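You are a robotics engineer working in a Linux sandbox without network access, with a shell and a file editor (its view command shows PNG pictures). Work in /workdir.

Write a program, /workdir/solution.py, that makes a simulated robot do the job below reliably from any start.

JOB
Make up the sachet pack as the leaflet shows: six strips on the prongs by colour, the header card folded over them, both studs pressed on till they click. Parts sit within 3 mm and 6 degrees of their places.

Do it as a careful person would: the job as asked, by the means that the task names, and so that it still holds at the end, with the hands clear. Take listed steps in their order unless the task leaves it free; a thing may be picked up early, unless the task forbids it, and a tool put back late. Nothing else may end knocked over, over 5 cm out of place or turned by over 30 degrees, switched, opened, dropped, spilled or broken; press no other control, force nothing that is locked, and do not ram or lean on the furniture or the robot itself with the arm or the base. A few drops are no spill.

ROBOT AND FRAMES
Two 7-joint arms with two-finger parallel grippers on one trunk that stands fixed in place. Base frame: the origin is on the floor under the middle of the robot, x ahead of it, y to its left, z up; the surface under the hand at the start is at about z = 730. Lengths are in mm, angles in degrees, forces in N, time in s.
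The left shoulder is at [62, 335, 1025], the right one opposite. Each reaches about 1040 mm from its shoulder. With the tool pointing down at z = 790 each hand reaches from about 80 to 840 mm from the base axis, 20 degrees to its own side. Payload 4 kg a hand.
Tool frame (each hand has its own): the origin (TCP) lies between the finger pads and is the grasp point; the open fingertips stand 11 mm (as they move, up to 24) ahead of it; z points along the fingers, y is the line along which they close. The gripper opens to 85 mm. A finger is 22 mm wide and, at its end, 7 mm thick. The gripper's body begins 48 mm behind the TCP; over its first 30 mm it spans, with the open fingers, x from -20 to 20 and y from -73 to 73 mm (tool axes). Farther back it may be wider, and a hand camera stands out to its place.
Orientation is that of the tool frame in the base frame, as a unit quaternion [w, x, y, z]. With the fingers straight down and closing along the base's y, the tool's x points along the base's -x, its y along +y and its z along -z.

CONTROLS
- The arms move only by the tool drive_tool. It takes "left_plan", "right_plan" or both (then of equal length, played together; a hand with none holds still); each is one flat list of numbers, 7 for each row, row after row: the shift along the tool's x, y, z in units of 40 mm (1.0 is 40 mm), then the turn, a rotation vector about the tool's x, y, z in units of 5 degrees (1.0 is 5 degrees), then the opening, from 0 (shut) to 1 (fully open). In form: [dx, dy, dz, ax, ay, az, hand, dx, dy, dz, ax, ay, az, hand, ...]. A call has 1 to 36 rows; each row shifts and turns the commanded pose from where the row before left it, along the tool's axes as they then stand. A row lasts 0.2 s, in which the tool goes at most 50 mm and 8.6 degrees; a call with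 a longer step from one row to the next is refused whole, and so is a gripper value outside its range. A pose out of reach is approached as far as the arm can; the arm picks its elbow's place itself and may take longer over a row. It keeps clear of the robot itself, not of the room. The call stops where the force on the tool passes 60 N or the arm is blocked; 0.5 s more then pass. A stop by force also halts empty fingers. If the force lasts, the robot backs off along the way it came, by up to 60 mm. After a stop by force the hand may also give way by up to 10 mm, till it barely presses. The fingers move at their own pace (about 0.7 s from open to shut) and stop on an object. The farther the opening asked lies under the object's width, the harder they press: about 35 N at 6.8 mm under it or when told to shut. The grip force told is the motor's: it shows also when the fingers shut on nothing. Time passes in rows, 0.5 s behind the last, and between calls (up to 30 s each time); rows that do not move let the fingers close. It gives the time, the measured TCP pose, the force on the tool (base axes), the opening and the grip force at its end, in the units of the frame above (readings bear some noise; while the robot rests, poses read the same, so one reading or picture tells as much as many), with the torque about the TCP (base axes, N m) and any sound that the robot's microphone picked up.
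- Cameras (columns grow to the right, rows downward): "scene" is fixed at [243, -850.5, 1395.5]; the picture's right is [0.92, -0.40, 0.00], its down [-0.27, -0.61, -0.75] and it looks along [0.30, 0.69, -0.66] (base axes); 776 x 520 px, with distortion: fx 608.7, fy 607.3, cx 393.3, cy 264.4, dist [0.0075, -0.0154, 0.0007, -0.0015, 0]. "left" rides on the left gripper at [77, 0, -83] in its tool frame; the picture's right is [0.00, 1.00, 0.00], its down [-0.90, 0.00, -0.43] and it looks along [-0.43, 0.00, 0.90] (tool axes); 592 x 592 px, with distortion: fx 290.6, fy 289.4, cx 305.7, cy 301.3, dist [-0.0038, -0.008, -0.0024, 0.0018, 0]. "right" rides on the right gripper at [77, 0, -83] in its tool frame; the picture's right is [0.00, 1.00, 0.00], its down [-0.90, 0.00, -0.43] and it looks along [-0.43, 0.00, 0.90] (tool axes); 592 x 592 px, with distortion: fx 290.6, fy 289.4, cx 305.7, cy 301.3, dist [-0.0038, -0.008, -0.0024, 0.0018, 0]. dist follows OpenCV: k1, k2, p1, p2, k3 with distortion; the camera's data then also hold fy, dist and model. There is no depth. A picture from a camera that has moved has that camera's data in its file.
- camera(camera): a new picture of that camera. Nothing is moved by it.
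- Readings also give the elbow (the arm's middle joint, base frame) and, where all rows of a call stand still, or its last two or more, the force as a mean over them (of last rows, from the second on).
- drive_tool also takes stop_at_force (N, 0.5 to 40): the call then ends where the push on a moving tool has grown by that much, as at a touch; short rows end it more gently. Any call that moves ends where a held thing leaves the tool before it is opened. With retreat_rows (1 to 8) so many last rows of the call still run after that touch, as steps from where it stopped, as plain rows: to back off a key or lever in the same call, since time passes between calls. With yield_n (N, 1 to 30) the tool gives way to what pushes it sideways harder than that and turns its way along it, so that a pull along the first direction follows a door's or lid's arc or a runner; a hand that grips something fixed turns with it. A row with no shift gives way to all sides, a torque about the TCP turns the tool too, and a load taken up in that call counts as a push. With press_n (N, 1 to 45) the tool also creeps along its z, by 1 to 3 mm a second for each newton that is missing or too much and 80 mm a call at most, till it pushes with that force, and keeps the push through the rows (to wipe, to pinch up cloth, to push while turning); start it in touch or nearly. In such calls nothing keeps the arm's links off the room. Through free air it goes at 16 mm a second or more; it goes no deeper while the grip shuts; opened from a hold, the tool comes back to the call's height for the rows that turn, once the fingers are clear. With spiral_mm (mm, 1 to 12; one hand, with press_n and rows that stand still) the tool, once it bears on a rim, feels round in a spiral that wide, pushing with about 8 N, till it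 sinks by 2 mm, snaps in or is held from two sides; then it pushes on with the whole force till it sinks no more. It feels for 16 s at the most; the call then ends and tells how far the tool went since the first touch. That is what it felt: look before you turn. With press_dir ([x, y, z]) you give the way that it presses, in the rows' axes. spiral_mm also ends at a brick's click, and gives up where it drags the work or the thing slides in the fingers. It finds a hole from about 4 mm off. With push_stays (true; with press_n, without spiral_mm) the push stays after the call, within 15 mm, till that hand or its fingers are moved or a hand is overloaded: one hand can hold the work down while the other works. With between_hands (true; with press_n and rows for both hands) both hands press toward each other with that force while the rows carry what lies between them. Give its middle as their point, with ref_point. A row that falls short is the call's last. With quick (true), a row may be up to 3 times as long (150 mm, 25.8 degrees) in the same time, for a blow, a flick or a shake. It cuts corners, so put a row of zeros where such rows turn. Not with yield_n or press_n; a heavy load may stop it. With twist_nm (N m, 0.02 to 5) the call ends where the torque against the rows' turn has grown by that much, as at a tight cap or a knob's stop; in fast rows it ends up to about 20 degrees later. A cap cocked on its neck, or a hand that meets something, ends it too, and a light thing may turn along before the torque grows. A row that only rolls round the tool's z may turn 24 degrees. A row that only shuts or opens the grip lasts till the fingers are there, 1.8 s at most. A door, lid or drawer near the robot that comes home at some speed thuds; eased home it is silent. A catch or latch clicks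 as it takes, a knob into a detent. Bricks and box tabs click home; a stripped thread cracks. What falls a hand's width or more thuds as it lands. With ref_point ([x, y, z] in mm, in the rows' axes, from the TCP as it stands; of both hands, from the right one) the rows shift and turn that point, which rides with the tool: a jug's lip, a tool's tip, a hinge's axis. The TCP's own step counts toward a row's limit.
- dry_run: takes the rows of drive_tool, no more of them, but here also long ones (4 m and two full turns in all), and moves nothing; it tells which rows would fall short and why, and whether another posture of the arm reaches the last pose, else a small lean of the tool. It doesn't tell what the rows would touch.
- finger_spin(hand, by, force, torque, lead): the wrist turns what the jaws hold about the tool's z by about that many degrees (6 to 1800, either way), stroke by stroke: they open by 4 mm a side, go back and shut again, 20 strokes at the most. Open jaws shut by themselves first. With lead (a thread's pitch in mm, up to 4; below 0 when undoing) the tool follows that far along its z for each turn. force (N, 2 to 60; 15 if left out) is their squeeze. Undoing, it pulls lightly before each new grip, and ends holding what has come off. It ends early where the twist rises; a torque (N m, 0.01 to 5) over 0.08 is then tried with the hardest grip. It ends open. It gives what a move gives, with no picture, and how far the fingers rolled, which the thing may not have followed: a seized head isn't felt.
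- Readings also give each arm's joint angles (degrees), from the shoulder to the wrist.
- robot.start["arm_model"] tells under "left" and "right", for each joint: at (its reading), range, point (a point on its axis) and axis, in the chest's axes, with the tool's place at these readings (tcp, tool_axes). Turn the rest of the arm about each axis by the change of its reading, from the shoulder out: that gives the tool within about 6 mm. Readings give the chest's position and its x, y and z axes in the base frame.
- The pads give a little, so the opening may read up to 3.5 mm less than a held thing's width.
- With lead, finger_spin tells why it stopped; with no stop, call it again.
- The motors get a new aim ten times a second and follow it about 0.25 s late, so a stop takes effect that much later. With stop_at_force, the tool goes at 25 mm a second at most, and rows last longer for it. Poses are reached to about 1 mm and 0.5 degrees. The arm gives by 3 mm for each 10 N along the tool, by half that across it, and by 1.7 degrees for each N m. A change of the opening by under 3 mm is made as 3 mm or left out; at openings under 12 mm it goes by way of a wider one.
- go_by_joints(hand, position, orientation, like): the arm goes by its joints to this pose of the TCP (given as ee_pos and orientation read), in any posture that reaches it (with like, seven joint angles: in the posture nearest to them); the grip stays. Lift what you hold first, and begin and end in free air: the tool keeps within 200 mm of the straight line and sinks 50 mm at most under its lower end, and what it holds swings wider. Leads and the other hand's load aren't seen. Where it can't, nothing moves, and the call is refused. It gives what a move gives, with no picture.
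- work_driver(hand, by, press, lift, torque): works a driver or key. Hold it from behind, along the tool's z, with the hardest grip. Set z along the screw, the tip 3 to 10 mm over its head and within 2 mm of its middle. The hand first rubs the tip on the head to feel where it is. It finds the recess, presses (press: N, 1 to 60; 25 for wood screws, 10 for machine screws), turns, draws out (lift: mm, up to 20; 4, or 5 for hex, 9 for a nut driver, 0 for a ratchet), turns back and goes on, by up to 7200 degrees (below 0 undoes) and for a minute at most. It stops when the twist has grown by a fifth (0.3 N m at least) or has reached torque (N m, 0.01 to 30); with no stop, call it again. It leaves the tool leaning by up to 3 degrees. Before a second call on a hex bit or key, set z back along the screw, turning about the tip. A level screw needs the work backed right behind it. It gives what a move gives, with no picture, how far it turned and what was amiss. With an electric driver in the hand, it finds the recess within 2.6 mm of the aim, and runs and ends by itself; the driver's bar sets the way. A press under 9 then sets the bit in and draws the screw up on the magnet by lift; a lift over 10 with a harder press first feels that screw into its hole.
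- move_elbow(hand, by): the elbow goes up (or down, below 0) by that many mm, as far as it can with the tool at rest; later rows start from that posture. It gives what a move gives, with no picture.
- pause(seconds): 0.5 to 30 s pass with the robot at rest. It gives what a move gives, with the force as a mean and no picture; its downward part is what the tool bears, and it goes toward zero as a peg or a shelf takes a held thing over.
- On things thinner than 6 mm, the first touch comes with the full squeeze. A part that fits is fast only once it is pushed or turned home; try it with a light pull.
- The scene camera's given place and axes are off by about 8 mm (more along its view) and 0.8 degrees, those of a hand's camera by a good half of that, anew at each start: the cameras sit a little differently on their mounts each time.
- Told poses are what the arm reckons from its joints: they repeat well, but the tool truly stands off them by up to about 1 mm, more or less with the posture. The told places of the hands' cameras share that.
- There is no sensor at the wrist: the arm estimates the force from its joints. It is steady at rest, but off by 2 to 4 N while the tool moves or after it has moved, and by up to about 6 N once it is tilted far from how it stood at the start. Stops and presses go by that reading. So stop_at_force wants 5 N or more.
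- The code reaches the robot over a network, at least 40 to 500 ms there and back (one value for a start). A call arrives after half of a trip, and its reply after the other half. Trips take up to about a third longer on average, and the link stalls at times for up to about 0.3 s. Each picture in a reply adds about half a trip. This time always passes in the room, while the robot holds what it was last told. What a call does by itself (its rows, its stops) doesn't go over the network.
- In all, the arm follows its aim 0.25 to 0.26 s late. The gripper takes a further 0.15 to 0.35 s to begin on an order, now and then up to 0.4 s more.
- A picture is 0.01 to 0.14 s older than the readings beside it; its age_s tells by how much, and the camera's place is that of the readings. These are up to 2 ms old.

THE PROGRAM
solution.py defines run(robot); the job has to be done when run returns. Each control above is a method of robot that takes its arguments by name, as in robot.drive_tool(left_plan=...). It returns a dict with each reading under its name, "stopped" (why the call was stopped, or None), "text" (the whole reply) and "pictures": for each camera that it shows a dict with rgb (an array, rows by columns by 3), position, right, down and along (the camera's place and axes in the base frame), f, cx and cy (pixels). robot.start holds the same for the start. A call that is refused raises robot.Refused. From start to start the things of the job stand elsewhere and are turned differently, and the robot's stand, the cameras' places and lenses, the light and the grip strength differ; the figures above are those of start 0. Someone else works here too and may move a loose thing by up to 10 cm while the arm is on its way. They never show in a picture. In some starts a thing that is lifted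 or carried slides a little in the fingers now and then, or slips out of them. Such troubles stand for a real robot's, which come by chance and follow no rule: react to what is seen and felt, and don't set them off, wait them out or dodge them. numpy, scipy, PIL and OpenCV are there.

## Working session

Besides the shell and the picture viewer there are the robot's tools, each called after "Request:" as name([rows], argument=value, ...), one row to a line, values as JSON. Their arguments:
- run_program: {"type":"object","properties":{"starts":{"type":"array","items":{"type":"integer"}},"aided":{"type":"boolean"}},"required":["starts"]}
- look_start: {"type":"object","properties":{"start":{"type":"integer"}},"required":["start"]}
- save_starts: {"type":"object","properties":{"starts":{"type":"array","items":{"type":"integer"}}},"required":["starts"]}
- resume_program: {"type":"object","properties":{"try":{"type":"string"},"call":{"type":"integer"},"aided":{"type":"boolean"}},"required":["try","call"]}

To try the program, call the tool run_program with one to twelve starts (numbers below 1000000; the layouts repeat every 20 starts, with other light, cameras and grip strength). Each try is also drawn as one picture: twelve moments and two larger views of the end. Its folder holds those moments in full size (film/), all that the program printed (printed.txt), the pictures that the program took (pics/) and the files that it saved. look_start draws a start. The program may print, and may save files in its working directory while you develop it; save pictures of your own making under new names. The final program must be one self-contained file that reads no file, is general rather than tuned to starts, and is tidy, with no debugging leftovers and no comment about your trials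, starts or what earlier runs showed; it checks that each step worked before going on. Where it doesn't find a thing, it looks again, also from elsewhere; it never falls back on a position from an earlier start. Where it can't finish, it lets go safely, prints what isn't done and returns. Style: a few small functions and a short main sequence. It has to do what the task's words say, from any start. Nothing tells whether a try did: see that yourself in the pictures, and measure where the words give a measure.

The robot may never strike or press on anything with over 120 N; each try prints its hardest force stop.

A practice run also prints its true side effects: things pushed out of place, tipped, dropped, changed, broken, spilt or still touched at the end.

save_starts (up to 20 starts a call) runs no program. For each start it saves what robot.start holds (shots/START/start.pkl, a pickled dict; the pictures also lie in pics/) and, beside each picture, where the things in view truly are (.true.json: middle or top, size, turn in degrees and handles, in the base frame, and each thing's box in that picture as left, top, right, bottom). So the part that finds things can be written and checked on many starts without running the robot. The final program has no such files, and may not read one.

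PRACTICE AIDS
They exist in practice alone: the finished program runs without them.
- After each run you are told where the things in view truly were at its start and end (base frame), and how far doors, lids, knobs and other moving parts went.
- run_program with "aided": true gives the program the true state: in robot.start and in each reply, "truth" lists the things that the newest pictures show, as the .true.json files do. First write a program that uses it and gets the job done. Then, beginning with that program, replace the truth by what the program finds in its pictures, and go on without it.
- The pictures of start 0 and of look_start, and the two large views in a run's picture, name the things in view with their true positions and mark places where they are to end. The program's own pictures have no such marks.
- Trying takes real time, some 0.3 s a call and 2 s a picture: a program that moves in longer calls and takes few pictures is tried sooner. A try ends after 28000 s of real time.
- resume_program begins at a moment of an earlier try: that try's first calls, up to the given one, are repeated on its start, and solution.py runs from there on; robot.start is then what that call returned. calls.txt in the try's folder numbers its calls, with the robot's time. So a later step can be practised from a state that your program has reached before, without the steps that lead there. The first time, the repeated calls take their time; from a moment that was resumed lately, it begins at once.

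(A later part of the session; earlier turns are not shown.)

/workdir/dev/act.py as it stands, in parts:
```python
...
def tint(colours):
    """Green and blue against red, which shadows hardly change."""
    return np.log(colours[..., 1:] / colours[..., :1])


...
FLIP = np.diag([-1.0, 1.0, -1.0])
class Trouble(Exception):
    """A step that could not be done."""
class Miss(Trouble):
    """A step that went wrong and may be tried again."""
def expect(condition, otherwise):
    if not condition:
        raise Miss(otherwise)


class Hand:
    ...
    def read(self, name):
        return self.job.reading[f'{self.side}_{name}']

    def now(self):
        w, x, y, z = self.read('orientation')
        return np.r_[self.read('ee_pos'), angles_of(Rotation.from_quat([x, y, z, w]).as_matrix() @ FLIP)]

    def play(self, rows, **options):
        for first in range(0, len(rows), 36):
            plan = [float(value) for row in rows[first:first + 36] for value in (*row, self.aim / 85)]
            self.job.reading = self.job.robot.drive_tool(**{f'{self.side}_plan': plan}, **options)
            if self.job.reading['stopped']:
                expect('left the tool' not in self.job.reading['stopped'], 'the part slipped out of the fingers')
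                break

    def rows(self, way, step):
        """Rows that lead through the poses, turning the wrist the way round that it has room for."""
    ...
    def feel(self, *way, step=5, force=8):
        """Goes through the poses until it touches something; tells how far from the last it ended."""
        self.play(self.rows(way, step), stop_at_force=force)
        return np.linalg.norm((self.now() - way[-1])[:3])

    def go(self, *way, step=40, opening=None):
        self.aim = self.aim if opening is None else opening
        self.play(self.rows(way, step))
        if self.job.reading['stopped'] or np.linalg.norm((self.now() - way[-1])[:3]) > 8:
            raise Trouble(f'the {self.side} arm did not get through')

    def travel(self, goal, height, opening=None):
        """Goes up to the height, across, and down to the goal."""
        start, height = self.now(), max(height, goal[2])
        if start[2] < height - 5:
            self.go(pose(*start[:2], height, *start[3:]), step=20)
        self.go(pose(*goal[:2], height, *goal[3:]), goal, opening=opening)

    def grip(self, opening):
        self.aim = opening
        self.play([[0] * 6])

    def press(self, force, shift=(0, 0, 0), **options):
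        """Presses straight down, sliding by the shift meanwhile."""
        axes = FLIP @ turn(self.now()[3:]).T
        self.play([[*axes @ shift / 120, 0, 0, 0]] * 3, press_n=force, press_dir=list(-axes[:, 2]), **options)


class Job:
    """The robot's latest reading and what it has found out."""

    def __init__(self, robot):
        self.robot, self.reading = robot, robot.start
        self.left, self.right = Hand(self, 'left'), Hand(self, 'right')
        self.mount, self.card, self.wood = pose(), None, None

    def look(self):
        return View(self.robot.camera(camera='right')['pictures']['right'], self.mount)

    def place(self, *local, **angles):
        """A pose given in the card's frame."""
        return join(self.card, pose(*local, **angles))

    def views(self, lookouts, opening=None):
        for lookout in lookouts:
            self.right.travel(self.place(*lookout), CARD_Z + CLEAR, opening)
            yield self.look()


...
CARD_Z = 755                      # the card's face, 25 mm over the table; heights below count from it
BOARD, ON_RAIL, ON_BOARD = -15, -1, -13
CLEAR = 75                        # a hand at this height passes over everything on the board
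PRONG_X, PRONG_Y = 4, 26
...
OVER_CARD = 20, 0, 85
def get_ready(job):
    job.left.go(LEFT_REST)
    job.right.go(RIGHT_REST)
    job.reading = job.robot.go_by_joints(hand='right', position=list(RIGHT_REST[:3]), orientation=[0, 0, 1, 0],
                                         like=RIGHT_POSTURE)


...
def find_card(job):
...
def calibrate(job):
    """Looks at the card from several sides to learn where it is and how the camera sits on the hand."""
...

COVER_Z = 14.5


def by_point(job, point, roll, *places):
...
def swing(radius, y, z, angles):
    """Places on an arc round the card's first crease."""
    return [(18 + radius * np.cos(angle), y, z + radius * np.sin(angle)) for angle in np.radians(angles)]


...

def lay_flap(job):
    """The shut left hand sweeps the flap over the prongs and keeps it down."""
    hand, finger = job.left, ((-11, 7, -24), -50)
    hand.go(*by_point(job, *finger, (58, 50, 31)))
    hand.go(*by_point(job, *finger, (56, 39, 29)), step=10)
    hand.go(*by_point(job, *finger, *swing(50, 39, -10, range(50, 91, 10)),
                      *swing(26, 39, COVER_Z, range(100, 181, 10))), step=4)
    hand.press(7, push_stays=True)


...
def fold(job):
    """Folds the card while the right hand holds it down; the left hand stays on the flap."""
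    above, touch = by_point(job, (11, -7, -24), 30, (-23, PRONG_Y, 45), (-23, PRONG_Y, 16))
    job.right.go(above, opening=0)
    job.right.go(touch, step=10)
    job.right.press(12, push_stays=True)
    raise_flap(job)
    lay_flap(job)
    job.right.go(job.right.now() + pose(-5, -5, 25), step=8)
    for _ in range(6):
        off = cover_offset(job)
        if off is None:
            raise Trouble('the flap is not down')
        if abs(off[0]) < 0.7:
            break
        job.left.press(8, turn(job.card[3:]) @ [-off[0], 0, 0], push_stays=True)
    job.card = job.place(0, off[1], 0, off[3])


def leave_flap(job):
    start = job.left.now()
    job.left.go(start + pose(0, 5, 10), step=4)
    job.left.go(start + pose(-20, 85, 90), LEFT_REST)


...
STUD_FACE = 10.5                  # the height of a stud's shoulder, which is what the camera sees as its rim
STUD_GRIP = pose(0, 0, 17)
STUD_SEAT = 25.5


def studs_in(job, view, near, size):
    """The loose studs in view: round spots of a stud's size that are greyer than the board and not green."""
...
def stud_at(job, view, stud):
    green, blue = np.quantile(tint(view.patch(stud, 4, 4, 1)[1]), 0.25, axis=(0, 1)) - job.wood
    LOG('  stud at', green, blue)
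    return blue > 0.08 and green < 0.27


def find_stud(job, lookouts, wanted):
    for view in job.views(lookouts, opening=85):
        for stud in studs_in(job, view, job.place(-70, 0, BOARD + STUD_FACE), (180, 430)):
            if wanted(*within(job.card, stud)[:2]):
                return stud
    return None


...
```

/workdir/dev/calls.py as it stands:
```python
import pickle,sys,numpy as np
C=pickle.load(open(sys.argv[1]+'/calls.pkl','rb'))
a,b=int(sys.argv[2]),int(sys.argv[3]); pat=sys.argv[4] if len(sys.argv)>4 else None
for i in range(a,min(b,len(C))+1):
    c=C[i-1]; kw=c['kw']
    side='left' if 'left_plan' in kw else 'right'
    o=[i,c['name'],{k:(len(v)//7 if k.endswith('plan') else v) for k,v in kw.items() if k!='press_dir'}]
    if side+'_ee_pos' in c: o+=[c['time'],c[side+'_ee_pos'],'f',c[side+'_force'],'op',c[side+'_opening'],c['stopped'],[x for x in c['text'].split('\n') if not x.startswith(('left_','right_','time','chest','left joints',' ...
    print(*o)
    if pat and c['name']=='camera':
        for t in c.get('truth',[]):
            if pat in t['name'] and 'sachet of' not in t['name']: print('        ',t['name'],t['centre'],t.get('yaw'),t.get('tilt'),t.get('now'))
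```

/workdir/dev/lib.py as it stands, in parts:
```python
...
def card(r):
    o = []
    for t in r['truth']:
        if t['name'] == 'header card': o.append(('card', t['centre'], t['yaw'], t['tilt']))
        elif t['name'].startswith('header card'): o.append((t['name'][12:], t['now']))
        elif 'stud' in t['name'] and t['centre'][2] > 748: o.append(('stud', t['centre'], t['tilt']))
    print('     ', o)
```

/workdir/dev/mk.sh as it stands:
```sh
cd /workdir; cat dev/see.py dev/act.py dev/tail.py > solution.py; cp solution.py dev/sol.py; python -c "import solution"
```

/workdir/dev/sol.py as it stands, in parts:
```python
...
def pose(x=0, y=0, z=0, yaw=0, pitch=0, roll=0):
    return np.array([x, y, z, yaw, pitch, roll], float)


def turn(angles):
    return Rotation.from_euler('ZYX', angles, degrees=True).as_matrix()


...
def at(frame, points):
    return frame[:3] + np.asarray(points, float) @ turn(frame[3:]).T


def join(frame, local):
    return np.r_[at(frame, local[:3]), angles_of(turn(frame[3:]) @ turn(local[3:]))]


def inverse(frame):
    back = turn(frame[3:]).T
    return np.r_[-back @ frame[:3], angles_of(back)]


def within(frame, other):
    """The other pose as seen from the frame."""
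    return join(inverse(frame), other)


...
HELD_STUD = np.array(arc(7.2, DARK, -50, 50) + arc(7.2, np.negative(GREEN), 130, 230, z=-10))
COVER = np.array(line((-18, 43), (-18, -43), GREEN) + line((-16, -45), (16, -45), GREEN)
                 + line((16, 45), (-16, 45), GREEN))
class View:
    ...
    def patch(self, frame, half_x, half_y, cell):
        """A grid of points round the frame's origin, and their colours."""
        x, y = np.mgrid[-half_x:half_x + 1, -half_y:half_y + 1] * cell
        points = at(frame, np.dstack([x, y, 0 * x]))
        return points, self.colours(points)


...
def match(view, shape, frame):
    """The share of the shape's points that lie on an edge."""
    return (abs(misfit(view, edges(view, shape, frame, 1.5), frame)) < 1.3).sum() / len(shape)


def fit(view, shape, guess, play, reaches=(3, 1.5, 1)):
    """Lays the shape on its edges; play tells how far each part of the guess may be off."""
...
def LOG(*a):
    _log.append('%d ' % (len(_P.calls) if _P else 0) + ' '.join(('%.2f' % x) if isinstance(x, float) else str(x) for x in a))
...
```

```bash
cd /workdir && python dev/calls.py runs/014_start21 160 190 'card ' | cut -c1-200 | grep -v camera | head -40; python - <<'E'
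s=open('/workdir/dev/act.py').read()
a=s.index('    def go(self'); b=s.index('    def travel(')
s=s[:a]+'''    def go(self, *way, step=40, opening=None):
        self.aim = self.aim if opening is None else opening
        for _ in range(3):
            self.play(self.rows(way, step))
            if self.job.reading['stopped']:
                break
            if np.linalg.norm((self.now() - way[-1])[:3]) < 3:
                return
            way = way[-1:]
        raise Trouble(f'the {self.side} arm did not get through')

'''+s[b:]
a=s.index('    def press(self'); b=s.index('class Job:')
s=s[:a]+'''    def press(self, force, shift=(0, 0, 0), way=(0, 0, -1), **options):
        """Presses that way, sliding by the shift meanwhile."""
        axes = FLIP @ turn(self.now()[3:]).T
        self.play([[*axes @ shift / 120, 0, 0, 0]] * 3, press_n=force,
                  press_dir=list(axes @ way / np.linalg.norm(way)), **options)


'''+s[b:]
s=s.replace("CLEAR = 75 ","CLEAR = 85 ")
s=s.replace("COVER_Z = 14.5\n","COVER_Z = 14.5\nDOWN_AND_IN = 0, -0.3, -1         # pressing so, the leaning finger doesn't tip the card over its edge\n")
s=s.replace("(56, 39, 29)","(56, 36, 29)").replace("swing(50, 39,","swing(50, 36,").replace("swing(26, 39,","swing(26, 36,")
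s=s.replace("hand.press(7, push_stays=True)","hand.press(7, way=DOWN_AND_IN, push_stays=True)")
s=s.replace("""        if abs(off[0]) < 0.7:
            break
        job.left.press(8, turn(job.card[3:]) @ [-off[0], 0, 0], push_stays=True)""","""        if abs(off[0] - 0.3) < 0.5:
            break
        job.left.press(8, turn(job.card[3:]) @ [0.3 - off[0], 0, 0], DOWN_AND_IN, push_stays=True)""")
s=s.replace("""    green, blue = np.quantile(tint(view.patch(stud, 4, 4, 1)[1]), 0.25, axis=(0, 1)) - job.wood
    LOG('  stud at', green, blue)
    return blue > 0.08 and green < 0.27""","""    green, blue = cv2.split(tint(view.patch(stud, 4, 4, 1)[1]) - job.wood)
    LOG('  stud at', float(np.quantile(green, 0.75)), float(np.quantile(blue, 0.25)))
    return np.quantile(blue, 0.25) > 0.08 and np.quantile(green, 0.75) < 0.25""")
a=s.index('def find_stud(')
s=s[:a]+'''def find_studs(job, lookouts, count, wanted=lambda stud: True):
    """Looks from one place after another till it has seen that many loose studs of the wanted kind."""
    studs = []
    for view in job.views(lookouts, opening=85):
        for stud in studs_in(job, view, job.place(-70, 0, BOARD + STUD_FACE), (190, 430)):
            if wanted(stud) and all(np.linalg.norm((stud - other)[:2]) > 10 for other in studs):
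                studs.append(stud)
        if len(studs) >= count:
            break
    job.studs = studs
    return studs


def finger_room(job, stud, yaw):
    """How far the fingers stay from everything else when they come down on the stud at that yaw."""
    fingers = [(x, y, 0) for x in (-11, 0, 11) for y in (-24, -14, 14, 24)]
    points = at(within(job.card, pose(*stud[:3], job.card[3] + yaw)), fingers)[:, None, :2]
    others = [within(job.card, other)[:2] for other in job.studs if np.linalg.norm((other - stud)[:2]) > 10]
    boxes = np.array(FIXTURES + ([] if job.folded else [FLAP]) + [(*other, 8, 8) for other in others])
    return (abs(points - boxes[:, :2]) - boxes[:, 2:]).max(2).min()


def pick_stud(job, stud):
    """Takes the stud by its sides. Gives its pose in the hand."""
    hand = job.right
    yaw = job.card[3] + max((0, -20, 20, -45, 45, -70, -90, -110), key=lambda yaw: min(finger_room(job, stud, yaw), 3))
    hand.travel(pose(*stud[:2], CARD_Z + CLEAR - 10, yaw), CARD_Z + CLEAR, opening=28)
    found = studs_in(job, job.look(), stud, (35, 35))
    expect(found, 'the stud is no longer where it was')
    stud = pose(*min(found, key=lambda other: np.linalg.norm((other - stud)[:2]))[:3], yaw)
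    hand.go(stud + pose(z=STUD_GRIP + 18), step=15)
    expect(stud_at(job, job.look(), stud), 'the stud is no longer where it was')
    expect(hand.feel(stud + pose(z=STUD_GRIP)) < 2.5, 'something is in the way of the fingers')
    hand.grip(0)
    expect(holds_stud(hand), 'the fingers did not get the stud')
    return within(hand.now(), stud) * [1, 0, 1, 0, 0, 0]


def holds_stud(hand):
    return 12.5 < hand.read('opening') < 16.5


def put_stud_aside(job):
    """Stands the held stud on a free spot to the right of the card."""
    spot = max((job.place(60, y, BOARD + STUD_FACE) for y in (-110, -150, -190)),
               key=lambda spot: min([40] + [np.linalg.norm((spot - stud)[:2]) for stud in job.studs]))
    job.right.travel(spot + pose(z=STUD_GRIP + 12), CARD_Z + 67)
    job.right.feel(spot + pose(z=STUD_GRIP - 1), step=3, force=6)
    job.right.grip(28)


def press_stud(job, held, side):
    """Presses the held stud on the prong till it clicks."""
    hand, seat = job.right, job.place(PRONG_X, side * PRONG_Y, STUD_SEAT)
    hand.travel(join(seat + pose(z=24), inverse(held)), CARD_Z + 67)
    expect(holds_stud(hand), 'the stud slipped out of the fingers')
    view = job.look()
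    seen = fit(view, HELD_STUD, join(hand.now(), held), pose(3, 1))
    shift, held = within(hand.now(), seen) - held, within(hand.now(), seen)
    LOG('held stud', held, shift, match(view, HELD_STUD, seen))
    expect(match(view, HELD_STUD, seen) > 0.6 and abs(shift[0] + 0.5) < 1.7, 'the stud has shifted in the fingers')
    for _ in range(3):
        above = join(seat + pose(z=10), inverse(held))
        hand.go(above, step=5)
        if np.linalg.norm((hand.now() - above)[:2]) < 0.7:
            break
    hand.feel(join(seat + pose(z=2), inverse(held)), step=2)
    for search_width in {}, {'spiral_mm': 4}:
        if 'snap' not in job.reading['text']:
            hand.press(20, **search_width)
    LOG('pressed', within(seat, join(hand.now(), held)))
    expect('snap' in job.reading['text'], 'the stud did not click')
    hand.grip(26)


def fasten(job, stud, side):
    held = pick_stud(job, stud)
    try:
        press_stud(job, held, side)
    except Miss:
        if holds_stud(job.right):
            put_stud_aside(job)
        raise


def in_reach(job, stud):
    """Whether the right hand can get at the stud while the left one is on the flap."""
    return within(job.card, stud)[1] < -10


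def arrange_studs(job):
    """Sees to it that no stud is in the left finger's way and that one is in reach."""
    for _ in range(3):
        studs = find_studs(job, STUD_LOOKOUTS, 2)
        expect(studs, 'no stud was found')
        in_the_way = [stud for stud in studs if all(abs(within(job.card, stud)[:2] - (63, 45)) < (23, 28))]
        if not in_the_way and any(in_reach(job, stud) for stud in studs):
            return
        pick_stud(job, (in_the_way or studs)[0])
        put_stud_aside(job)
    raise Miss('the studs could not be moved out of the way')


def first_stud(job):
    studs = find_studs(job, RIGHT_LOOKOUTS, 1, lambda stud: in_reach(job, stud))
    if studs:
        fasten(job, studs[0], -1)
    return bool(studs)


def close_card(job):
    """Folds the card and pins the flap with the first stud before it can spring back."""
    insist(arrange_studs, job)
    fold(job)
    pinned = insist(first_stud, job)
    job.right.travel(job.place(10, -60, CLEAR), CARD_Z + CLEAR)
    leave_flap(job)
    job.folded = pinned
    expect(pinned, 'no stud was in reach')


def second_stud(job):
    studs = find_studs(job, STUD_LOOKOUTS, 1)
    expect(studs, 'the second stud was not found')
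    fasten(job, studs[0], 1)


def check_pack(job):
    view = next(job.views([OVER_CARD], opening=85))
    home = job.place(0, 0, COVER_Z)
    cover = fit(view, COVER, home, pose(3, 3, 0, 2))
    LOG('final', within(home, cover), match(view, COVER, cover))
    expect(match(view, COVER, cover) > 0.6, 'the flap is not down')
    for side in 1, -1:
        expect(stud_at(job, view, job.place(PRONG_X, side * PRONG_Y, STUD_SEAT)), 'a stud is not on its prong')


def insist(step, job, *details):
    """Does a step, and starts it afresh with open fingers when it goes wrong."""
    for _ in range(6):
        try:
            return step(job, *details)
        except Miss as miss:
            reason = miss
            LOG('RETRY', miss)
            job.right.grip(max(job.right.aim, 28 if job.right.aim < 20 else 42))
    raise Trouble(reason)


def run(robot):
    job = Job(robot)
    try:
        get_ready(job)
        find_card(job)
        calibrate(job)
        for layer in range(3):
            for side in 1, -1:
                insist(hang_strip, job, layer, side)
        insist(close_card, job)
        insist(second_stud, job)
        check_pack(job)
    except (Trouble, robot.Refused) as trouble:
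        LOG('NOT DONE', trouble)
        print('Not done:', trouble)
'''
s=s.replace("STUD_GRIP = pose(0, 0, 17)\nSTUD_SEAT = 25.5\n",'''STUD_GRIP = 17
STUD_SEAT = 25.5
RIGHT_LOOKOUTS = (55, -110, 145), (-80, -150, 220), (55, -220, 145)
STUD_LOOKOUTS = (55, 0, 190), (55, 130, 145), *RIGHT_LOOKOUTS, (-80, 150, 220)
# What stands on the board, as middle x, y and half sizes: cradle, block, the pack's strips, the six rails.
FIXTURES = [(-2, 0, 21, 54), (25, 0, 20, 11), (-100, 0, 85, 42),
            *[(-100, side * y, 90, 10) for side in (1, -1) for y in (125, 193, 261)]]
FLAP = 43, 0, 25, 45
''')
s=s.replace("self.mount, self.card, self.wood = pose(), None, None","self.mount, self.card, self.wood = pose(), None, None\n        self.studs, self.folded = [], False")
s=s.replace("    lay_flap(job)\n","    lay_flap(job)\n    job.folded = True\n")
s=s.replace("    job.right.go(above, opening=0)\n","    job.right.travel(above, CARD_Z + CLEAR, opening=0)\n")
open('/workdir/dev/act.py','w').write(s)
E
sh dev/mk.sh
```

```text
160 drive_tool {'left_plan': 32} 266.1 [478.0, -177.0, 790.9] f [0.3, -2.4, 2.4] op 0.0 None []
161 drive_tool {'left_plan': 3, 'press_n': 7, 'push_stays': True} 267.4 [478.6, -177.1, 787.9] f [-0.8, 0.1, 3.6] op 0.0 None []
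162 drive_tool {'right_plan': 4} 269.0 [437.0, -215.2, 809.8] f [-0.6, 1.1, -0.3] op 0.0 None []
163 drive_tool {'right_plan': 2} 270.1 [437.0, -215.1, 830.3] f [-0.2, 1.3, -0.7] op 0.0 None []
164 drive_tool {'right_plan': 5} 271.9 [486.0, -256.2, 829.6] f [-0.3, 0.0, 0.5] op 42.5 None []
         header card front [475.0, -230.0, 769.0] None None 83.7
         header card spine [494.0, -231.0, 762.0] None None 97.5
166 drive_tool {'left_plan': 3, 'press_n': 8, 'push_stays': True} 273.6 [480.4, -177.9, 787.5] f [-2.1, 0.6, 6.7] op 0.0 None []
167 drive_tool {'right_plan': 2} 274.8 [485.8, -256.0, 830.9] f [0.1, 0.0, 0.0] op 42.5 None []
         header card front [476.0, -231.0, 769.0] None None 89.5
         header card spine [494.0, -231.0, 762.0] None None 92.0
169 drive_tool {'right_plan': 4} 276.8 [485.8, -256.2, 899.7] f [-0.6, 0.0, -0.4] op 42.5 None []
170 drive_tool {'right_plan': 4} 278.8 [530.0, -340.7, 900.1] f [0.4, -0.4, -0.4] op 85.1 None []
         header card front [476.0, -231.0, 769.0] None None 90.2
         header card spine [494.0, -231.0, 762.0] None None 91.3
172 drive_tool {'right_plan': 4} 281.4 [541.0, -299.8, 830.5] f [-0.5, -0.4, 0.1] op 27.8 None []
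         header card front [476.0, -231.0, 769.0] None None 90.3
         header card spine [494.0, -231.0, 762.0] None None 91.2
174 drive_tool {'right_plan': 4} 283.3 [541.0, -299.6, 785.5] f [-0.6, 0.8, 2.4] op 27.8 None []
         header card front [476.0, -231.0, 769.0] None None 90.3
         header card spine [494.0, -231.0, 762.0] None None 91.2
176 drive_tool {'right_plan': 4, 'stop_at_force': 8} 285.3 [541.3, -298.8, 767.6] f [-0.3, 0.6, 1.6] op 27.8 None []
177 drive_tool {'right_plan': 1} 286.8 [541.7, -299.0, 767.4] f [-0.8, 0.6, 0.9] op 14.8 None []
178 drive_tool {'right_plan': 3} 288.2 [541.9, -299.4, 822.5] f [-0.4, 0.6, 0.1] op 14.8 None []
179 drive_tool {'right_plan': 3} 289.5 [479.3, -256.3, 820.9] f [0.3, 0.2, 0.8] op 14.8 None []
         header card front [476.0, -231.0, 769.0] None None 90.5
         header card spine [494.0, -231.0, 762.0] None None 91.0
181 drive_tool {'right_plan': 3} 291.3 [479.8, -256.7, 806.9] f [-0.4, 1.0, 2.3] op 14.8 None []
182 drive_tool {'right_plan': 4, 'stop_at_force': 8} 292.9 [480.5, -256.8, 799.8] f [-0.3, 0.0, 2.0] op 14.8 None []
183 drive_tool {'right_plan': 3, 'press_n': 20} 294.2 [480.5, -256.9, 797.1] f [-3.5, -0.6, 17.9] op 14.8 None ['heard: snap']
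184 drive_tool {'right_plan': 1} 296.1 [481.0, -257.1, 796.6] f [-0.3, 0.9, 1.5] op 25.9 None []
185 drive_tool {'right_plan': 2} 297.2 [481.0, -256.6, 823.3] f [0.6, 1.3, -1.3] op 25.9 None []
186 drive_tool {'right_plan': 2} 298.5 [484.8, -290.2, 830.0] f [-0.1, 1.0, 0.3] op 25.9 None []
187 drive_tool {'left_plan': 3} 299.9 [480.4, -172.5, 792.4] f [0.1, -2.6, 0.1] op 0.0 None []
188 drive_tool {'left_plan': 15} 303.8 [400.3, 328.3, 1053.3] f [-0.1, -1.2, -0.9] op 0.0 None []
189 drive_tool {'right_plan': 4} 305.4 [484.5, -290.9, 900.6] f [-0.8, -0.3, -0.5] op 25.9 None []
190 drive_tool {'right_plan': 6} 307.3 [531.3, -120.4, 899.3] f [-0.1, -0.4, 0.9] op 84.7 None []
```

Request:
run_program(starts=[42,38,25,31,37,28], aided=true)

```text
start 42: the program ran to its end; ended at 367 s after 249 calls; force stops 0; side effects: none; picture: runs/015_start42/film.png
truly, at the start (base frame, mm): pepper strip middle [450.0, -105.0, 754.0], turned -90.0 degrees; pepper strip middle [450.0, -423.0, 754.0], turned -90.0 degrees; turmeric strip middle [450.0, -37.0, 754.0], turned -90.0 degrees; turmeric strip middle [450.0, -491.0, 754.0], turned -90.0 degrees; chilli strip middle [450.0, 31.0, 754.0], turned -90.0 degrees; chilli strip middle [450.0, -355.0, 754.0], turned -90.0 degrees; fastener stud middle [547.0, -106.0, 746.0], turned -56.0 degrees; fastener stud middle [528.0, -307.0, 746.0], turned 30.0 degrees; header card middle [476.0, -230.0, 764.0], turned -90.0 degrees; second sachet of the other chilli strip middle [402.0, -355.0, 754.0], turned to 0.0 degrees (shut -60.0, open 60.0); header card front middle [526.0, -230.0, 755.0], turned to -0.0 degrees (shut 90.0, open 0.0); header card spine middle [501.0, -230.0, 755.0], turned to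 -0.0 degrees (shut 90.0, open 0.0); second sachet of the other pepper strip middle [402.0, -423.0, 754.0], turned to 0.0 degrees (shut -60.0, open 60.0); third sachet of the other chilli strip middle [362.0, -355.0, 754.0], turned to -0.0 degrees (shut -60.0, open 60.0); third sachet of the other pepper strip middle [362.0, -423.0, 754.0], turned to -0.0 degrees (shut -60.0, open 60.0); second sachet of the other turmeric strip middle [402.0, -491.0, 754.0], turned to 0.0 degrees (shut -60.0, open 60.0)
truly, at the end (base frame, mm): pepper strip middle [461.0, -204.0, 757.0], turned -90.0 degrees; pepper strip middle [461.0, -256.0, 757.0], turned -90.0 degrees; turmeric strip middle [462.0, -204.0, 761.0], turned -91.0 degrees; turmeric strip middle [461.0, -256.0, 761.0], turned -90.0 degrees; chilli strip middle [460.0, -205.0, 765.0], turned -90.0 degrees; chilli strip middle [461.0, -256.0, 765.0], turned -90.0 degrees; fastener stud middle [480.0, -205.0, 776.0], turned -56.0 degrees; fastener stud middle [480.0, -257.0, 776.0], turned 31.0 degrees; header card front middle [477.0, -231.0, 769.0], turned to 92.6 degrees (shut 90.0, open 0.0); header card spine middle [495.0, -231.0, 762.0], turned to 86.4 degrees (shut 90.0, open 0.0); header card middle [476.0, -231.0, 764.0], turned -90.0 degrees; second sachet of the other chilli strip middle [413.0, -256.0, 765.0], turned to 0.0 degrees (shut -60.0, open 60.0); second sachet of the first chilli strip middle [412.0, -205.0, 765.0], turned to 0.0 degrees (shut -60.0, open 60.0); second sachet of the other turmeric strip middle [413.0, -256.0, 761.0], turned to 0.0 degrees (shut -60.0, open 60.0); second sachet of the first turmeric strip middle [413.0, -203.0, 761.0], turned to 0.0 degrees (shut -60.0, open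 60.0); second sachet of the other pepper strip middle [413.0, -256.0, 757.0], turned to 0.0 degrees (shut -60.0, open 60.0)
truly, parts that move: second sachet of the other chilli strip turns from -60 (shut) to 60 (open) degrees: 0 at the start, -1.5 to 57.4 on the way, 0 at the end; header card front turns from 90 (shut) to 0 (open) degrees: -0 at the start, -0 to 98.3 on the way, 92.6 at the end; header card spine turns from 90 (shut) to 0 (open) degrees: -0 at the start, -0.2 to 97.6 on the way, 86.4 at the end; second sachet of the other pepper strip turns from -60 (shut) to 60 (open) degrees: 0 at the start, 0 to 60 on the way, 0 at the end; third sachet of the other chilli strip turns from -60 (shut) to 60 (open) degrees: -0 at the start, -10 to 16 on the way, -0 at the end; third sachet of the other pepper strip turns from -60 (shut) to 60 (open) degrees: -0 at the start, -9.7 to 17.7 on the way, -0 at the end; second sachet of the other turmeric strip turns from -60 (shut) to 60 (open) degrees: 0 at the start, -2.1 to 59 on the way, 0 at the end; kitchen scale tare button slides from 0 (shut) to 2 (open) mm: -0 at the start, -0 to -0 on the way, -0 at the end
retries 2

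start 38: the program ran to its end; ended at 308 s after 239 calls; force stops 0; side effects: none; picture: runs/015_start38/film.png
truly, at the start (base frame, mm): pepper strip middle [450.0, -105.0, 754.0], turned -90.0 degrees; pepper strip middle [450.0, -423.0, 754.0], turned -90.0 degrees; turmeric strip middle [450.0, -37.0, 754.0], turned -90.0 degrees; turmeric strip middle [450.0, -491.0, 754.0], turned -90.0 degrees; chilli strip middle [450.0, 31.0, 754.0], turned -90.0 degrees; chilli strip middle [450.0, -355.0, 754.0], turned -90.0 degrees; fastener stud middle [561.0, -181.0, 746.0], turned -13.0 degrees; fastener stud middle [575.0, -271.0, 746.0], turned -168.0 degrees; header card middle [476.0, -230.0, 764.0], turned -90.0 degrees; header card spine middle [501.0, -230.0, 755.0], turned to -0.0 degrees (shut 90.0, open 0.0); header card front middle [526.0, -230.0, 755.0], turned to -0.0 degrees (shut 90.0, open 0.0); second sachet of the other chilli strip middle [402.0, -355.0, 754.0], turned to 0.0 degrees (shut -60.0, open 60.0); sachet pack work board middle [405.0, -230.0, 744.0], turned -90.0 degrees; third sachet of the other chilli strip middle [362.0, -355.0, 754.0], turned to -0.0 degrees (shut -60.0, open 60.0); sachet pack leaflet middle [716.0, -232.0, 863.0], turned -86.0 degrees; second sachet of the first chilli strip middle [402.0, 31.0, 754.0], turned to 0.0 degrees (shut -60.0, open 60.0)
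truly, at the end (base frame, mm): pepper strip middle [460.0, -204.0, 757.0], turned -90.0 degrees; pepper strip middle [460.0, -256.0, 757.0], turned -90.0 degrees; turmeric strip middle [461.0, -204.0, 761.0], turned -90.0 degrees; turmeric strip middle [460.0, -256.0, 761.0], turned -90.0 degrees; chilli strip middle [461.0, -204.0, 765.0], turned -90.0 degrees; chilli strip middle [461.0, -256.0, 765.0], turned -90.0 degrees; fastener stud middle [480.0, -257.0, 776.0], turned 34.0 degrees; fastener stud middle [480.0, -205.0, 776.0], turned -168.0 degrees; header card front middle [477.0, -231.0, 769.0], turned to 92.2 degrees (shut 90.0, open 0.0); header card spine middle [495.0, -231.0, 762.0], turned to 86.9 degrees (shut 90.0, open 0.0); header card middle [476.0, -231.0, 764.0], turned -90.0 degrees; second sachet of the other chilli strip middle [413.0, -256.0, 765.0], turned to 0.0 degrees (shut -60.0, open 60.0); second sachet of the first chilli strip middle [413.0, -204.0, 765.0], turned to 0.0 degrees (shut -60.0, open 60.0); second sachet of the first turmeric strip middle [413.0, -204.0, 761.0], turned to 0.0 degrees (shut -60.0, open 60.0); second sachet of the other turmeric strip middle [412.0, -256.0, 761.0], turned to 0.0 degrees (shut -60.0, open 60.0); second sachet of the other pepper strip middle [412.0, -256.0, 757.0], turned to 0.0 degrees (shut -60.0, open 60.0)
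truly, parts that move: header card spine turns from 90 (shut) to 0 (open) degrees: -0 at the start, -0 to 97.5 on the way, 86.9 at the end; header card front turns from 90 (shut) to 0 (open) degrees: -0 at the start, -0 to 98.5 on the way, 92.2 at the end; second sachet of the other chilli strip turns from -60 (shut) to 60 (open) degrees: 0 at the start, -0.4 to 57.5 on the way, 0 at the end; third sachet of the other chilli strip turns from -60 (shut) to 60 (open) degrees: -0 at the start, -9.8 to 16 on the way, -0 at the end; second sachet of the first chilli strip turns from -60 (shut) to 60 (open) degrees: 0 at the start, -7.5 to 59 on the way, 0 at the end; kitchen scale tare button slides from 0 (shut) to 2 (open) mm: -0 at the start, -0 to -0 on the way, -0 at the end; second sachet of the first pepper strip turns from -60 (shut) to 60 (open) degrees: 0 at the start, -2.5 to 58.8 on the way, 0 at the end; third sachet of the first pepper strip turns from -60 (shut) to 60 (open) degrees: -0 at the start, -9.3 to 16.6 on the way, -0 at the end
retries 1

start 25: the program ran to its end; ended at 294 s after 229 calls; force stops 0; side effects: none; picture: runs/015_start25/film.png
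truly, at the start (base frame, mm): pepper strip middle [450.0, -55.0, 754.0], turned -90.0 degrees; pepper strip middle [450.0, -373.0, 754.0], turned -90.0 degrees; turmeric strip middle [450.0, 13.0, 754.0], turned -90.0 degrees; turmeric strip middle [450.0, -441.0, 754.0], turned -90.0 degrees; chilli strip middle [450.0, 81.0, 754.0], turned -90.0 degrees; chilli strip middle [450.0, -305.0, 754.0], turned -90.0 degrees; fastener stud middle [577.0, -22.0, 746.0], turned 102.0 degrees; fastener stud middle [495.0, -255.0, 746.0], turned 151.0 degrees; header card front middle [526.0, -180.0, 755.0], turned to -0.0 degrees (shut 90.0, open 0.0); header card middle [476.0, -180.0, 764.0], turned -90.0 degrees; header card spine middle [501.0, -180.0, 755.0], turned to -0.0 degrees (shut 90.0, open 0.0); second sachet of the other chilli strip middle [402.0, -305.0, 754.0], turned to 0.0 degrees (shut -60.0, open 60.0); sachet pack leaflet middle [742.0, -196.0, 863.0], turned -86.0 degrees; second sachet of the other pepper strip middle [402.0, -373.0, 754.0], turned to 0.0 degrees (shut -60.0, open 60.0); second sachet of the first chilli strip middle [402.0, 81.0, 754.0], turned to 0.0 degrees (shut -60.0, open 60.0); third sachet of the other chilli strip middle [362.0, -305.0, 754.0], turned to -0.0 degrees (shut -60.0, open 60.0)
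truly, at the end (base frame, mm): pepper strip middle [461.0, -155.0, 757.0], turned -90.0 degrees; pepper strip middle [461.0, -207.0, 757.0], turned -90.0 degrees; turmeric strip middle [461.0, -155.0, 761.0], turned -89.0 degrees; turmeric strip middle [461.0, -207.0, 761.0], turned -90.0 degrees; chilli strip middle [461.0, -155.0, 765.0], turned -89.0 degrees; chilli strip middle [461.0, -207.0, 765.0], turned -89.0 degrees; fastener stud middle [480.0, -155.0, 776.0], turned 102.0 degrees; fastener stud middle [480.0, -207.0, 776.0], turned -165.0 degrees; header card front middle [476.0, -181.0, 769.0], turned to 89.0 degrees (shut 90.0, open 0.0); header card spine middle [494.0, -181.0, 762.0], turned to 90.1 degrees (shut 90.0, open 0.0); header card middle [476.0, -181.0, 764.0], turned -90.0 degrees; second sachet of the first chilli strip middle [413.0, -156.0, 765.0], turned to 0.0 degrees (shut -60.0, open 60.0); second sachet of the other chilli strip middle [413.0, -207.0, 765.0], turned to 0.0 degrees (shut -60.0, open 60.0); second sachet of the first turmeric strip middle [412.0, -155.0, 761.0], turned to 0.0 degrees (shut -60.0, open 60.0); second sachet of the other turmeric strip middle [413.0, -207.0, 761.0], turned to 0.0 degrees (shut -60.0, open 60.0); second sachet of the first pepper strip middle [413.0, -155.0, 757.0], turned to 0.0 degrees (shut -60.0, open 60.0)
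truly, parts that move: header card front turns from 90 (shut) to 0 (open) degrees: -0 at the start, -0 to 101.1 on the way, 89 at the end; header card spine turns from 90 (shut) to 0 (open) degrees: -0 at the start, -0 to 97.5 on the way, 90.1 at the end; second sachet of the other chilli strip turns from -60 (shut) to 60 (open) degrees: 0 at the start, -0.5 to 57.7 on the way, 0 at the end; second sachet of the other pepper strip turns from -60 (shut) to 60 (open) degrees: 0 at the start, -1.6 to 57.8 on the way, 0 at the end; second sachet of the first chilli strip turns from -60 (shut) to 60 (open) degrees: 0 at the start, -6.5 to 58.6 on the way, 0 at the end; third sachet of the other chilli strip turns from -60 (shut) to 60 (open) degrees: -0 at the start, -9.7 to 16.1 on the way, -0 at the end; third sachet of the other pepper strip turns from -60 (shut) to 60 (open) degrees: -0 at the start, -10.3 to 16.1 on the way, -0 at the end; last sachet of the other chilli strip turns from -60 (shut) to 60 (open) degrees: 0 at the start, 0 to 3.3 on the way, 3.3 at the end
retries 0

start 31: the program ran to its end; ended at 350 s after 223 calls; force stops 0; side effects: none; picture: runs/015_start31/film.png
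truly, at the start (base frame, mm): pepper strip middle [450.0, -105.0, 754.0], turned -90.0 degrees; pepper strip middle [450.0, -423.0, 754.0], turned -90.0 degrees; turmeric strip middle [450.0, -37.0, 754.0], turned -90.0 degrees; turmeric strip middle [450.0, -491.0, 754.0], turned -90.0 degrees; chilli strip middle [450.0, 31.0, 754.0], turned -90.0 degrees; chilli strip middle [450.0, -355.0, 754.0], turned -90.0 degrees; fastener stud middle [542.0, -61.0, 746.0], turned 45.0 degrees; fastener stud middle [574.0, -246.0, 746.0], turned -155.0 degrees; second sachet of the first chilli strip middle [402.0, 31.0, 754.0], turned to 0.0 degrees (shut -60.0, open 60.0); third sachet of the first chilli strip middle [362.0, 31.0, 754.0], turned to -0.0 degrees (shut -60.0, open 60.0); second sachet of the first turmeric strip middle [402.0, -37.0, 754.0], turned to 0.0 degrees (shut -60.0, open 60.0); last sachet of the first chilli strip middle [322.0, 31.0, 754.0], turned to 0.0 degrees (shut -60.0, open 60.0); third sachet of the first turmeric strip middle [362.0, -37.0, 754.0], turned to -0.0 degrees (shut -60.0, open 60.0); header card middle [476.0, -230.0, 764.0], turned -90.0 degrees; last sachet of the first turmeric strip middle [322.0, -37.0, 754.0], turned to 0.0 degrees (shut -60.0, open 60.0); header card spine middle [501.0, -230.0, 755.0], turned to -0.0 degrees (shut 90.0, open 0.0)
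truly, at the end (base frame, mm): pepper strip middle [461.0, -204.0, 757.0], turned -91.0 degrees; pepper strip middle [460.0, -256.0, 757.0], turned -90.0 degrees; turmeric strip middle [461.0, -204.0, 761.0], turned -90.0 degrees; turmeric strip middle [460.0, -256.0, 761.0], turned -90.0 degrees; chilli strip middle [461.0, -205.0, 765.0], turned -90.0 degrees; chilli strip middle [460.0, -256.0, 765.0], turned -90.0 degrees; fastener stud middle [480.0, -205.0, 776.0], turned 45.0 degrees; fastener stud middle [480.0, -257.0, 776.0], turned -154.0 degrees; header card front middle [475.0, -231.0, 769.0], turned to 85.1 degrees (shut 90.0, open 0.0); header card spine middle [494.0, -231.0, 762.0], turned to 93.9 degrees (shut 90.0, open 0.0); header card middle [476.0, -231.0, 764.0], turned -90.0 degrees; second sachet of the first chilli strip middle [413.0, -205.0, 765.0], turned to 0.0 degrees (shut -60.0, open 60.0); second sachet of the other chilli strip middle [412.0, -256.0, 765.0], turned to 0.0 degrees (shut -60.0, open 60.0); second sachet of the other turmeric strip middle [412.0, -256.0, 761.0], turned to 0.0 degrees (shut -60.0, open 60.0); second sachet of the first turmeric strip middle [413.0, -203.0, 761.0], turned to 0.0 degrees (shut -60.0, open 60.0); second sachet of the other pepper strip middle [412.0, -256.0, 757.0], turned to 0.0 degrees (shut -60.0, open 60.0)
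truly, parts that move: second sachet of the first chilli strip turns from -60 (shut) to 60 (open) degrees: 0 at the start, -5.2 to 57.8 on the way, 0 at the end; third sachet of the first chilli strip turns from -60 (shut) to 60 (open) degrees: -0 at the start, -9.9 to 16.1 on the way, -0 at the end; second sachet of the first turmeric strip turns from -60 (shut) to 60 (open) degrees: 0 at the start, -5 to 57.6 on the way, 0 at the end; last sachet of the first chilli strip turns from -60 (shut) to 60 (open) degrees: 0 at the start, 0 to 3.3 on the way, 3.3 at the end; third sachet of the first turmeric strip turns from -60 (shut) to 60 (open) degrees: -0 at the start, -9.7 to 16 on the way, -0 at the end; last sachet of the first turmeric strip turns from -60 (shut) to 60 (open) degrees: 0 at the start, 0 to 3.4 on the way, -0 at the end; header card spine turns from 90 (shut) to 0 (open) degrees: -0 at the start, -0 to 97.7 on the way, 93.9 at the end; kitchen scale tare button slides from 0 (shut) to 2 (open) mm: -0 at the start, -0 to -0 on the way, -0 at the end
retries 0

start 37: the program ran to its end; ended at 339 s after 227 calls; force stops 0; side effects: none; picture: runs/015_start37/film.png
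truly, at the start (base frame, mm): pepper strip middle [450.0, -105.0, 754.0], turned -90.0 degrees; pepper strip middle [450.0, -423.0, 754.0], turned -90.0 degrees; turmeric strip middle [450.0, -37.0, 754.0], turned -90.0 degrees; turmeric strip middle [450.0, -491.0, 754.0], turned -90.0 degrees; chilli strip middle [450.0, 31.0, 754.0], turned -90.0 degrees; chilli strip middle [450.0, -355.0, 754.0], turned -90.0 degrees; fastener stud middle [516.0, -157.0, 746.0], turned -143.0 degrees; fastener stud middle [539.0, -382.0, 746.0], turned 23.0 degrees; second sachet of the other chilli strip middle [402.0, -355.0, 754.0], turned to 0.0 degrees (shut -60.0, open 60.0); second sachet of the other pepper strip middle [402.0, -423.0, 754.0], turned to 0.0 degrees (shut -60.0, open 60.0); third sachet of the other chilli strip middle [362.0, -355.0, 754.0], turned to -0.0 degrees (shut -60.0, open 60.0); third sachet of the other pepper strip middle [362.0, -423.0, 754.0], turned to -0.0 degrees (shut -60.0, open 60.0); second sachet of the other turmeric strip middle [402.0, -491.0, 754.0], turned to 0.0 degrees (shut -60.0, open 60.0); header card middle [476.0, -230.0, 764.0], turned -90.0 degrees; header card spine middle [501.0, -230.0, 755.0], turned to -0.0 degrees (shut 90.0, open 0.0); header card front middle [526.0, -230.0, 755.0], turned to -0.0 degrees (shut 90.0, open 0.0)
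truly, at the end (base frame, mm): pepper strip middle [460.0, -203.0, 757.0], turned -90.0 degrees; pepper strip middle [460.0, -256.0, 757.0], turned -90.0 degrees; turmeric strip middle [461.0, -204.0, 761.0], turned -90.0 degrees; turmeric strip middle [461.0, -256.0, 761.0], turned -90.0 degrees; chilli strip middle [461.0, -205.0, 765.0], turned -90.0 degrees; chilli strip middle [460.0, -256.0, 765.0], turned -90.0 degrees; fastener stud middle [480.0, -256.0, 776.0], turned -142.0 degrees; fastener stud middle [480.0, -204.0, 776.0], turned 23.0 degrees; header card front middle [475.0, -230.0, 769.0], turned to 84.8 degrees (shut 90.0, open 0.0); header card spine middle [494.0, -231.0, 762.0], turned to 94.1 degrees (shut 90.0, open 0.0); header card middle [476.0, -230.0, 764.0], turned -90.0 degrees; second sachet of the first chilli strip middle [412.0, -205.0, 765.0], turned to 0.0 degrees (shut -60.0, open 60.0); second sachet of the other chilli strip middle [412.0, -256.0, 765.0], turned to 0.0 degrees (shut -60.0, open 60.0); second sachet of the first turmeric strip middle [413.0, -204.0, 761.0], turned to 0.0 degrees (shut -60.0, open 60.0); second sachet of the other turmeric strip middle [412.0, -256.0, 761.0], turned to 0.0 degrees (shut -60.0, open 60.0); second sachet of the other pepper strip middle [412.0, -256.0, 757.0], turned to 0.0 degrees (shut -60.0, open 60.0)
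truly, parts that move: second sachet of the other chilli strip turns from -60 (shut) to 60 (open) degrees: 0 at the start, -0.6 to 57.5 on the way, 0 at the end; second sachet of the other pepper strip turns from -60 (shut) to 60 (open) degrees: 0 at the start, 0 to 58.2 on the way, 0 at the end; third sachet of the other chilli strip turns from -60 (shut) to 60 (open) degrees: -0 at the start, -9.9 to 16 on the way, -0 at the end; third sachet of the other pepper strip turns from -60 (shut) to 60 (open) degrees: -0 at the start, -9.3 to 16.3 on the way, -0 at the end; second sachet of the other turmeric strip turns from -60 (shut) to 60 (open) degrees: 0 at the start, -0.5 to 58 on the way, 0 at the end; header card spine turns from 90 (shut) to 0 (open) degrees: -0 at the start, -0 to 97.8 on the way, 94.1 at the end; header card front turns from 90 (shut) to 0 (open) degrees: -0 at the start, -0 to 90.8 on the way, 84.8 at the end; kitchen scale tare button slides from 0 (shut) to 2 (open) mm: -0 at the start, -0 to -0 on the way, -0 at the end
retries 0

start 28: the program ran to its end; ended at 307 s after 241 calls; force stops 0; side effects: none; picture: runs/015_start28/film.png
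truly, at the start (base frame, mm): pepper strip middle [450.0, -105.0, 754.0], turned -90.0 degrees; pepper strip middle [450.0, -423.0, 754.0], turned -90.0 degrees; turmeric strip middle [450.0, -37.0, 754.0], turned -90.0 degrees; turmeric strip middle [450.0, -491.0, 754.0], turned -90.0 degrees; chilli strip middle [450.0, 31.0, 754.0], turned -90.0 degrees; chilli strip middle [450.0, -355.0, 754.0], turned -90.0 degrees; fastener stud middle [559.0, -94.0, 746.0], turned 178.0 degrees; fastener stud middle [577.0, -368.0, 746.0], turned 5.0 degrees; header card middle [476.0, -230.0, 764.0], turned -90.0 degrees; header card spine middle [501.0, -230.0, 755.0], turned to -0.0 degrees (shut 90.0, open 0.0); header card front middle [526.0, -230.0, 755.0], turned to -0.0 degrees (shut 90.0, open 0.0); sachet pack work board middle [405.0, -230.0, 744.0], turned -90.0 degrees; second sachet of the other chilli strip middle [402.0, -355.0, 754.0], turned to 0.0 degrees (shut -60.0, open 60.0); third sachet of the other chilli strip middle [362.0, -355.0, 754.0], turned to -0.0 degrees (shut -60.0, open 60.0); second sachet of the first chilli strip middle [402.0, 31.0, 754.0], turned to 0.0 degrees (shut -60.0, open 60.0); second sachet of the first pepper strip middle [402.0, -105.0, 754.0], turned to 0.0 degrees (shut -60.0, open 60.0)
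truly, at the end (base frame, mm): pepper strip middle [461.0, -204.0, 757.0], turned -90.0 degrees; pepper strip middle [460.0, -256.0, 757.0], turned -90.0 degrees; turmeric strip middle [462.0, -203.0, 761.0], turned -91.0 degrees; turmeric strip middle [461.0, -255.0, 761.0], turned -90.0 degrees; chilli strip middle [462.0, -255.0, 765.0], turned -90.0 degrees; chilli strip middle [462.0, -204.0, 765.0], turned -91.0 degrees; fastener stud middle [481.0, -204.0, 776.0], turned 178.0 degrees; fastener stud middle [481.0, -256.0, 776.0], turned 29.0 degrees; header card front middle [476.0, -230.0, 769.0], turned to 88.4 degrees (shut 90.0, open 0.0); header card spine middle [494.0, -230.0, 762.0], turned to 90.6 degrees (shut 90.0, open 0.0); header card middle [476.0, -230.0, 764.0], turned -90.0 degrees; second sachet of the first chilli strip middle [413.0, -255.0, 765.0], turned to 0.0 degrees (shut -60.0, open 60.0); second sachet of the other chilli strip middle [413.0, -203.0, 765.0], turned to 0.0 degrees (shut -60.0, open 60.0); second sachet of the other turmeric strip middle [413.0, -255.0, 761.0], turned to 0.0 degrees (shut -60.0, open 60.0); second sachet of the first turmeric strip middle [413.0, -203.0, 761.0], turned to 0.0 degrees (shut -60.0, open 60.0); second sachet of the other pepper strip middle [412.0, -256.0, 757.0], turned to 0.0 degrees (shut -60.0, open 60.0)
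truly, parts that move: header card spine turns from 90 (shut) to 0 (open) degrees: -0 at the start, -0 to 97.5 on the way, 90.6 at the end; header card front turns from 90 (shut) to 0 (open) degrees: -0 at the start, -0 to 94.8 on the way, 88.4 at the end; second sachet of the other chilli strip turns from -60 (shut) to 60 (open) degrees: 0 at the start, -6.9 to 57.7 on the way, 0 at the end; third sachet of the other chilli strip turns from -60 (shut) to 60 (open) degrees: -0 at the start, -9.6 to 16.1 on the way, -0 at the end; second sachet of the first chilli strip turns from -60 (shut) to 60 (open) degrees: 0 at the start, -0.6 to 59.2 on the way, 0 at the end; second sachet of the first pepper strip turns from -60 (shut) to 60 (open) degrees: 0 at the start, -2.4 to 57.6 on the way, 0 at the end; kitchen scale tare button slides from 0 (shut) to 2 (open) mm: -0 at the start, -0 to -0 on the way, -0 at the end; third sachet of the first pepper strip turns from -60 (shut) to 60 (open) degrees: -0 at the start, -9.5 to 16.1 on the way, -0 at the end
retries 1
```

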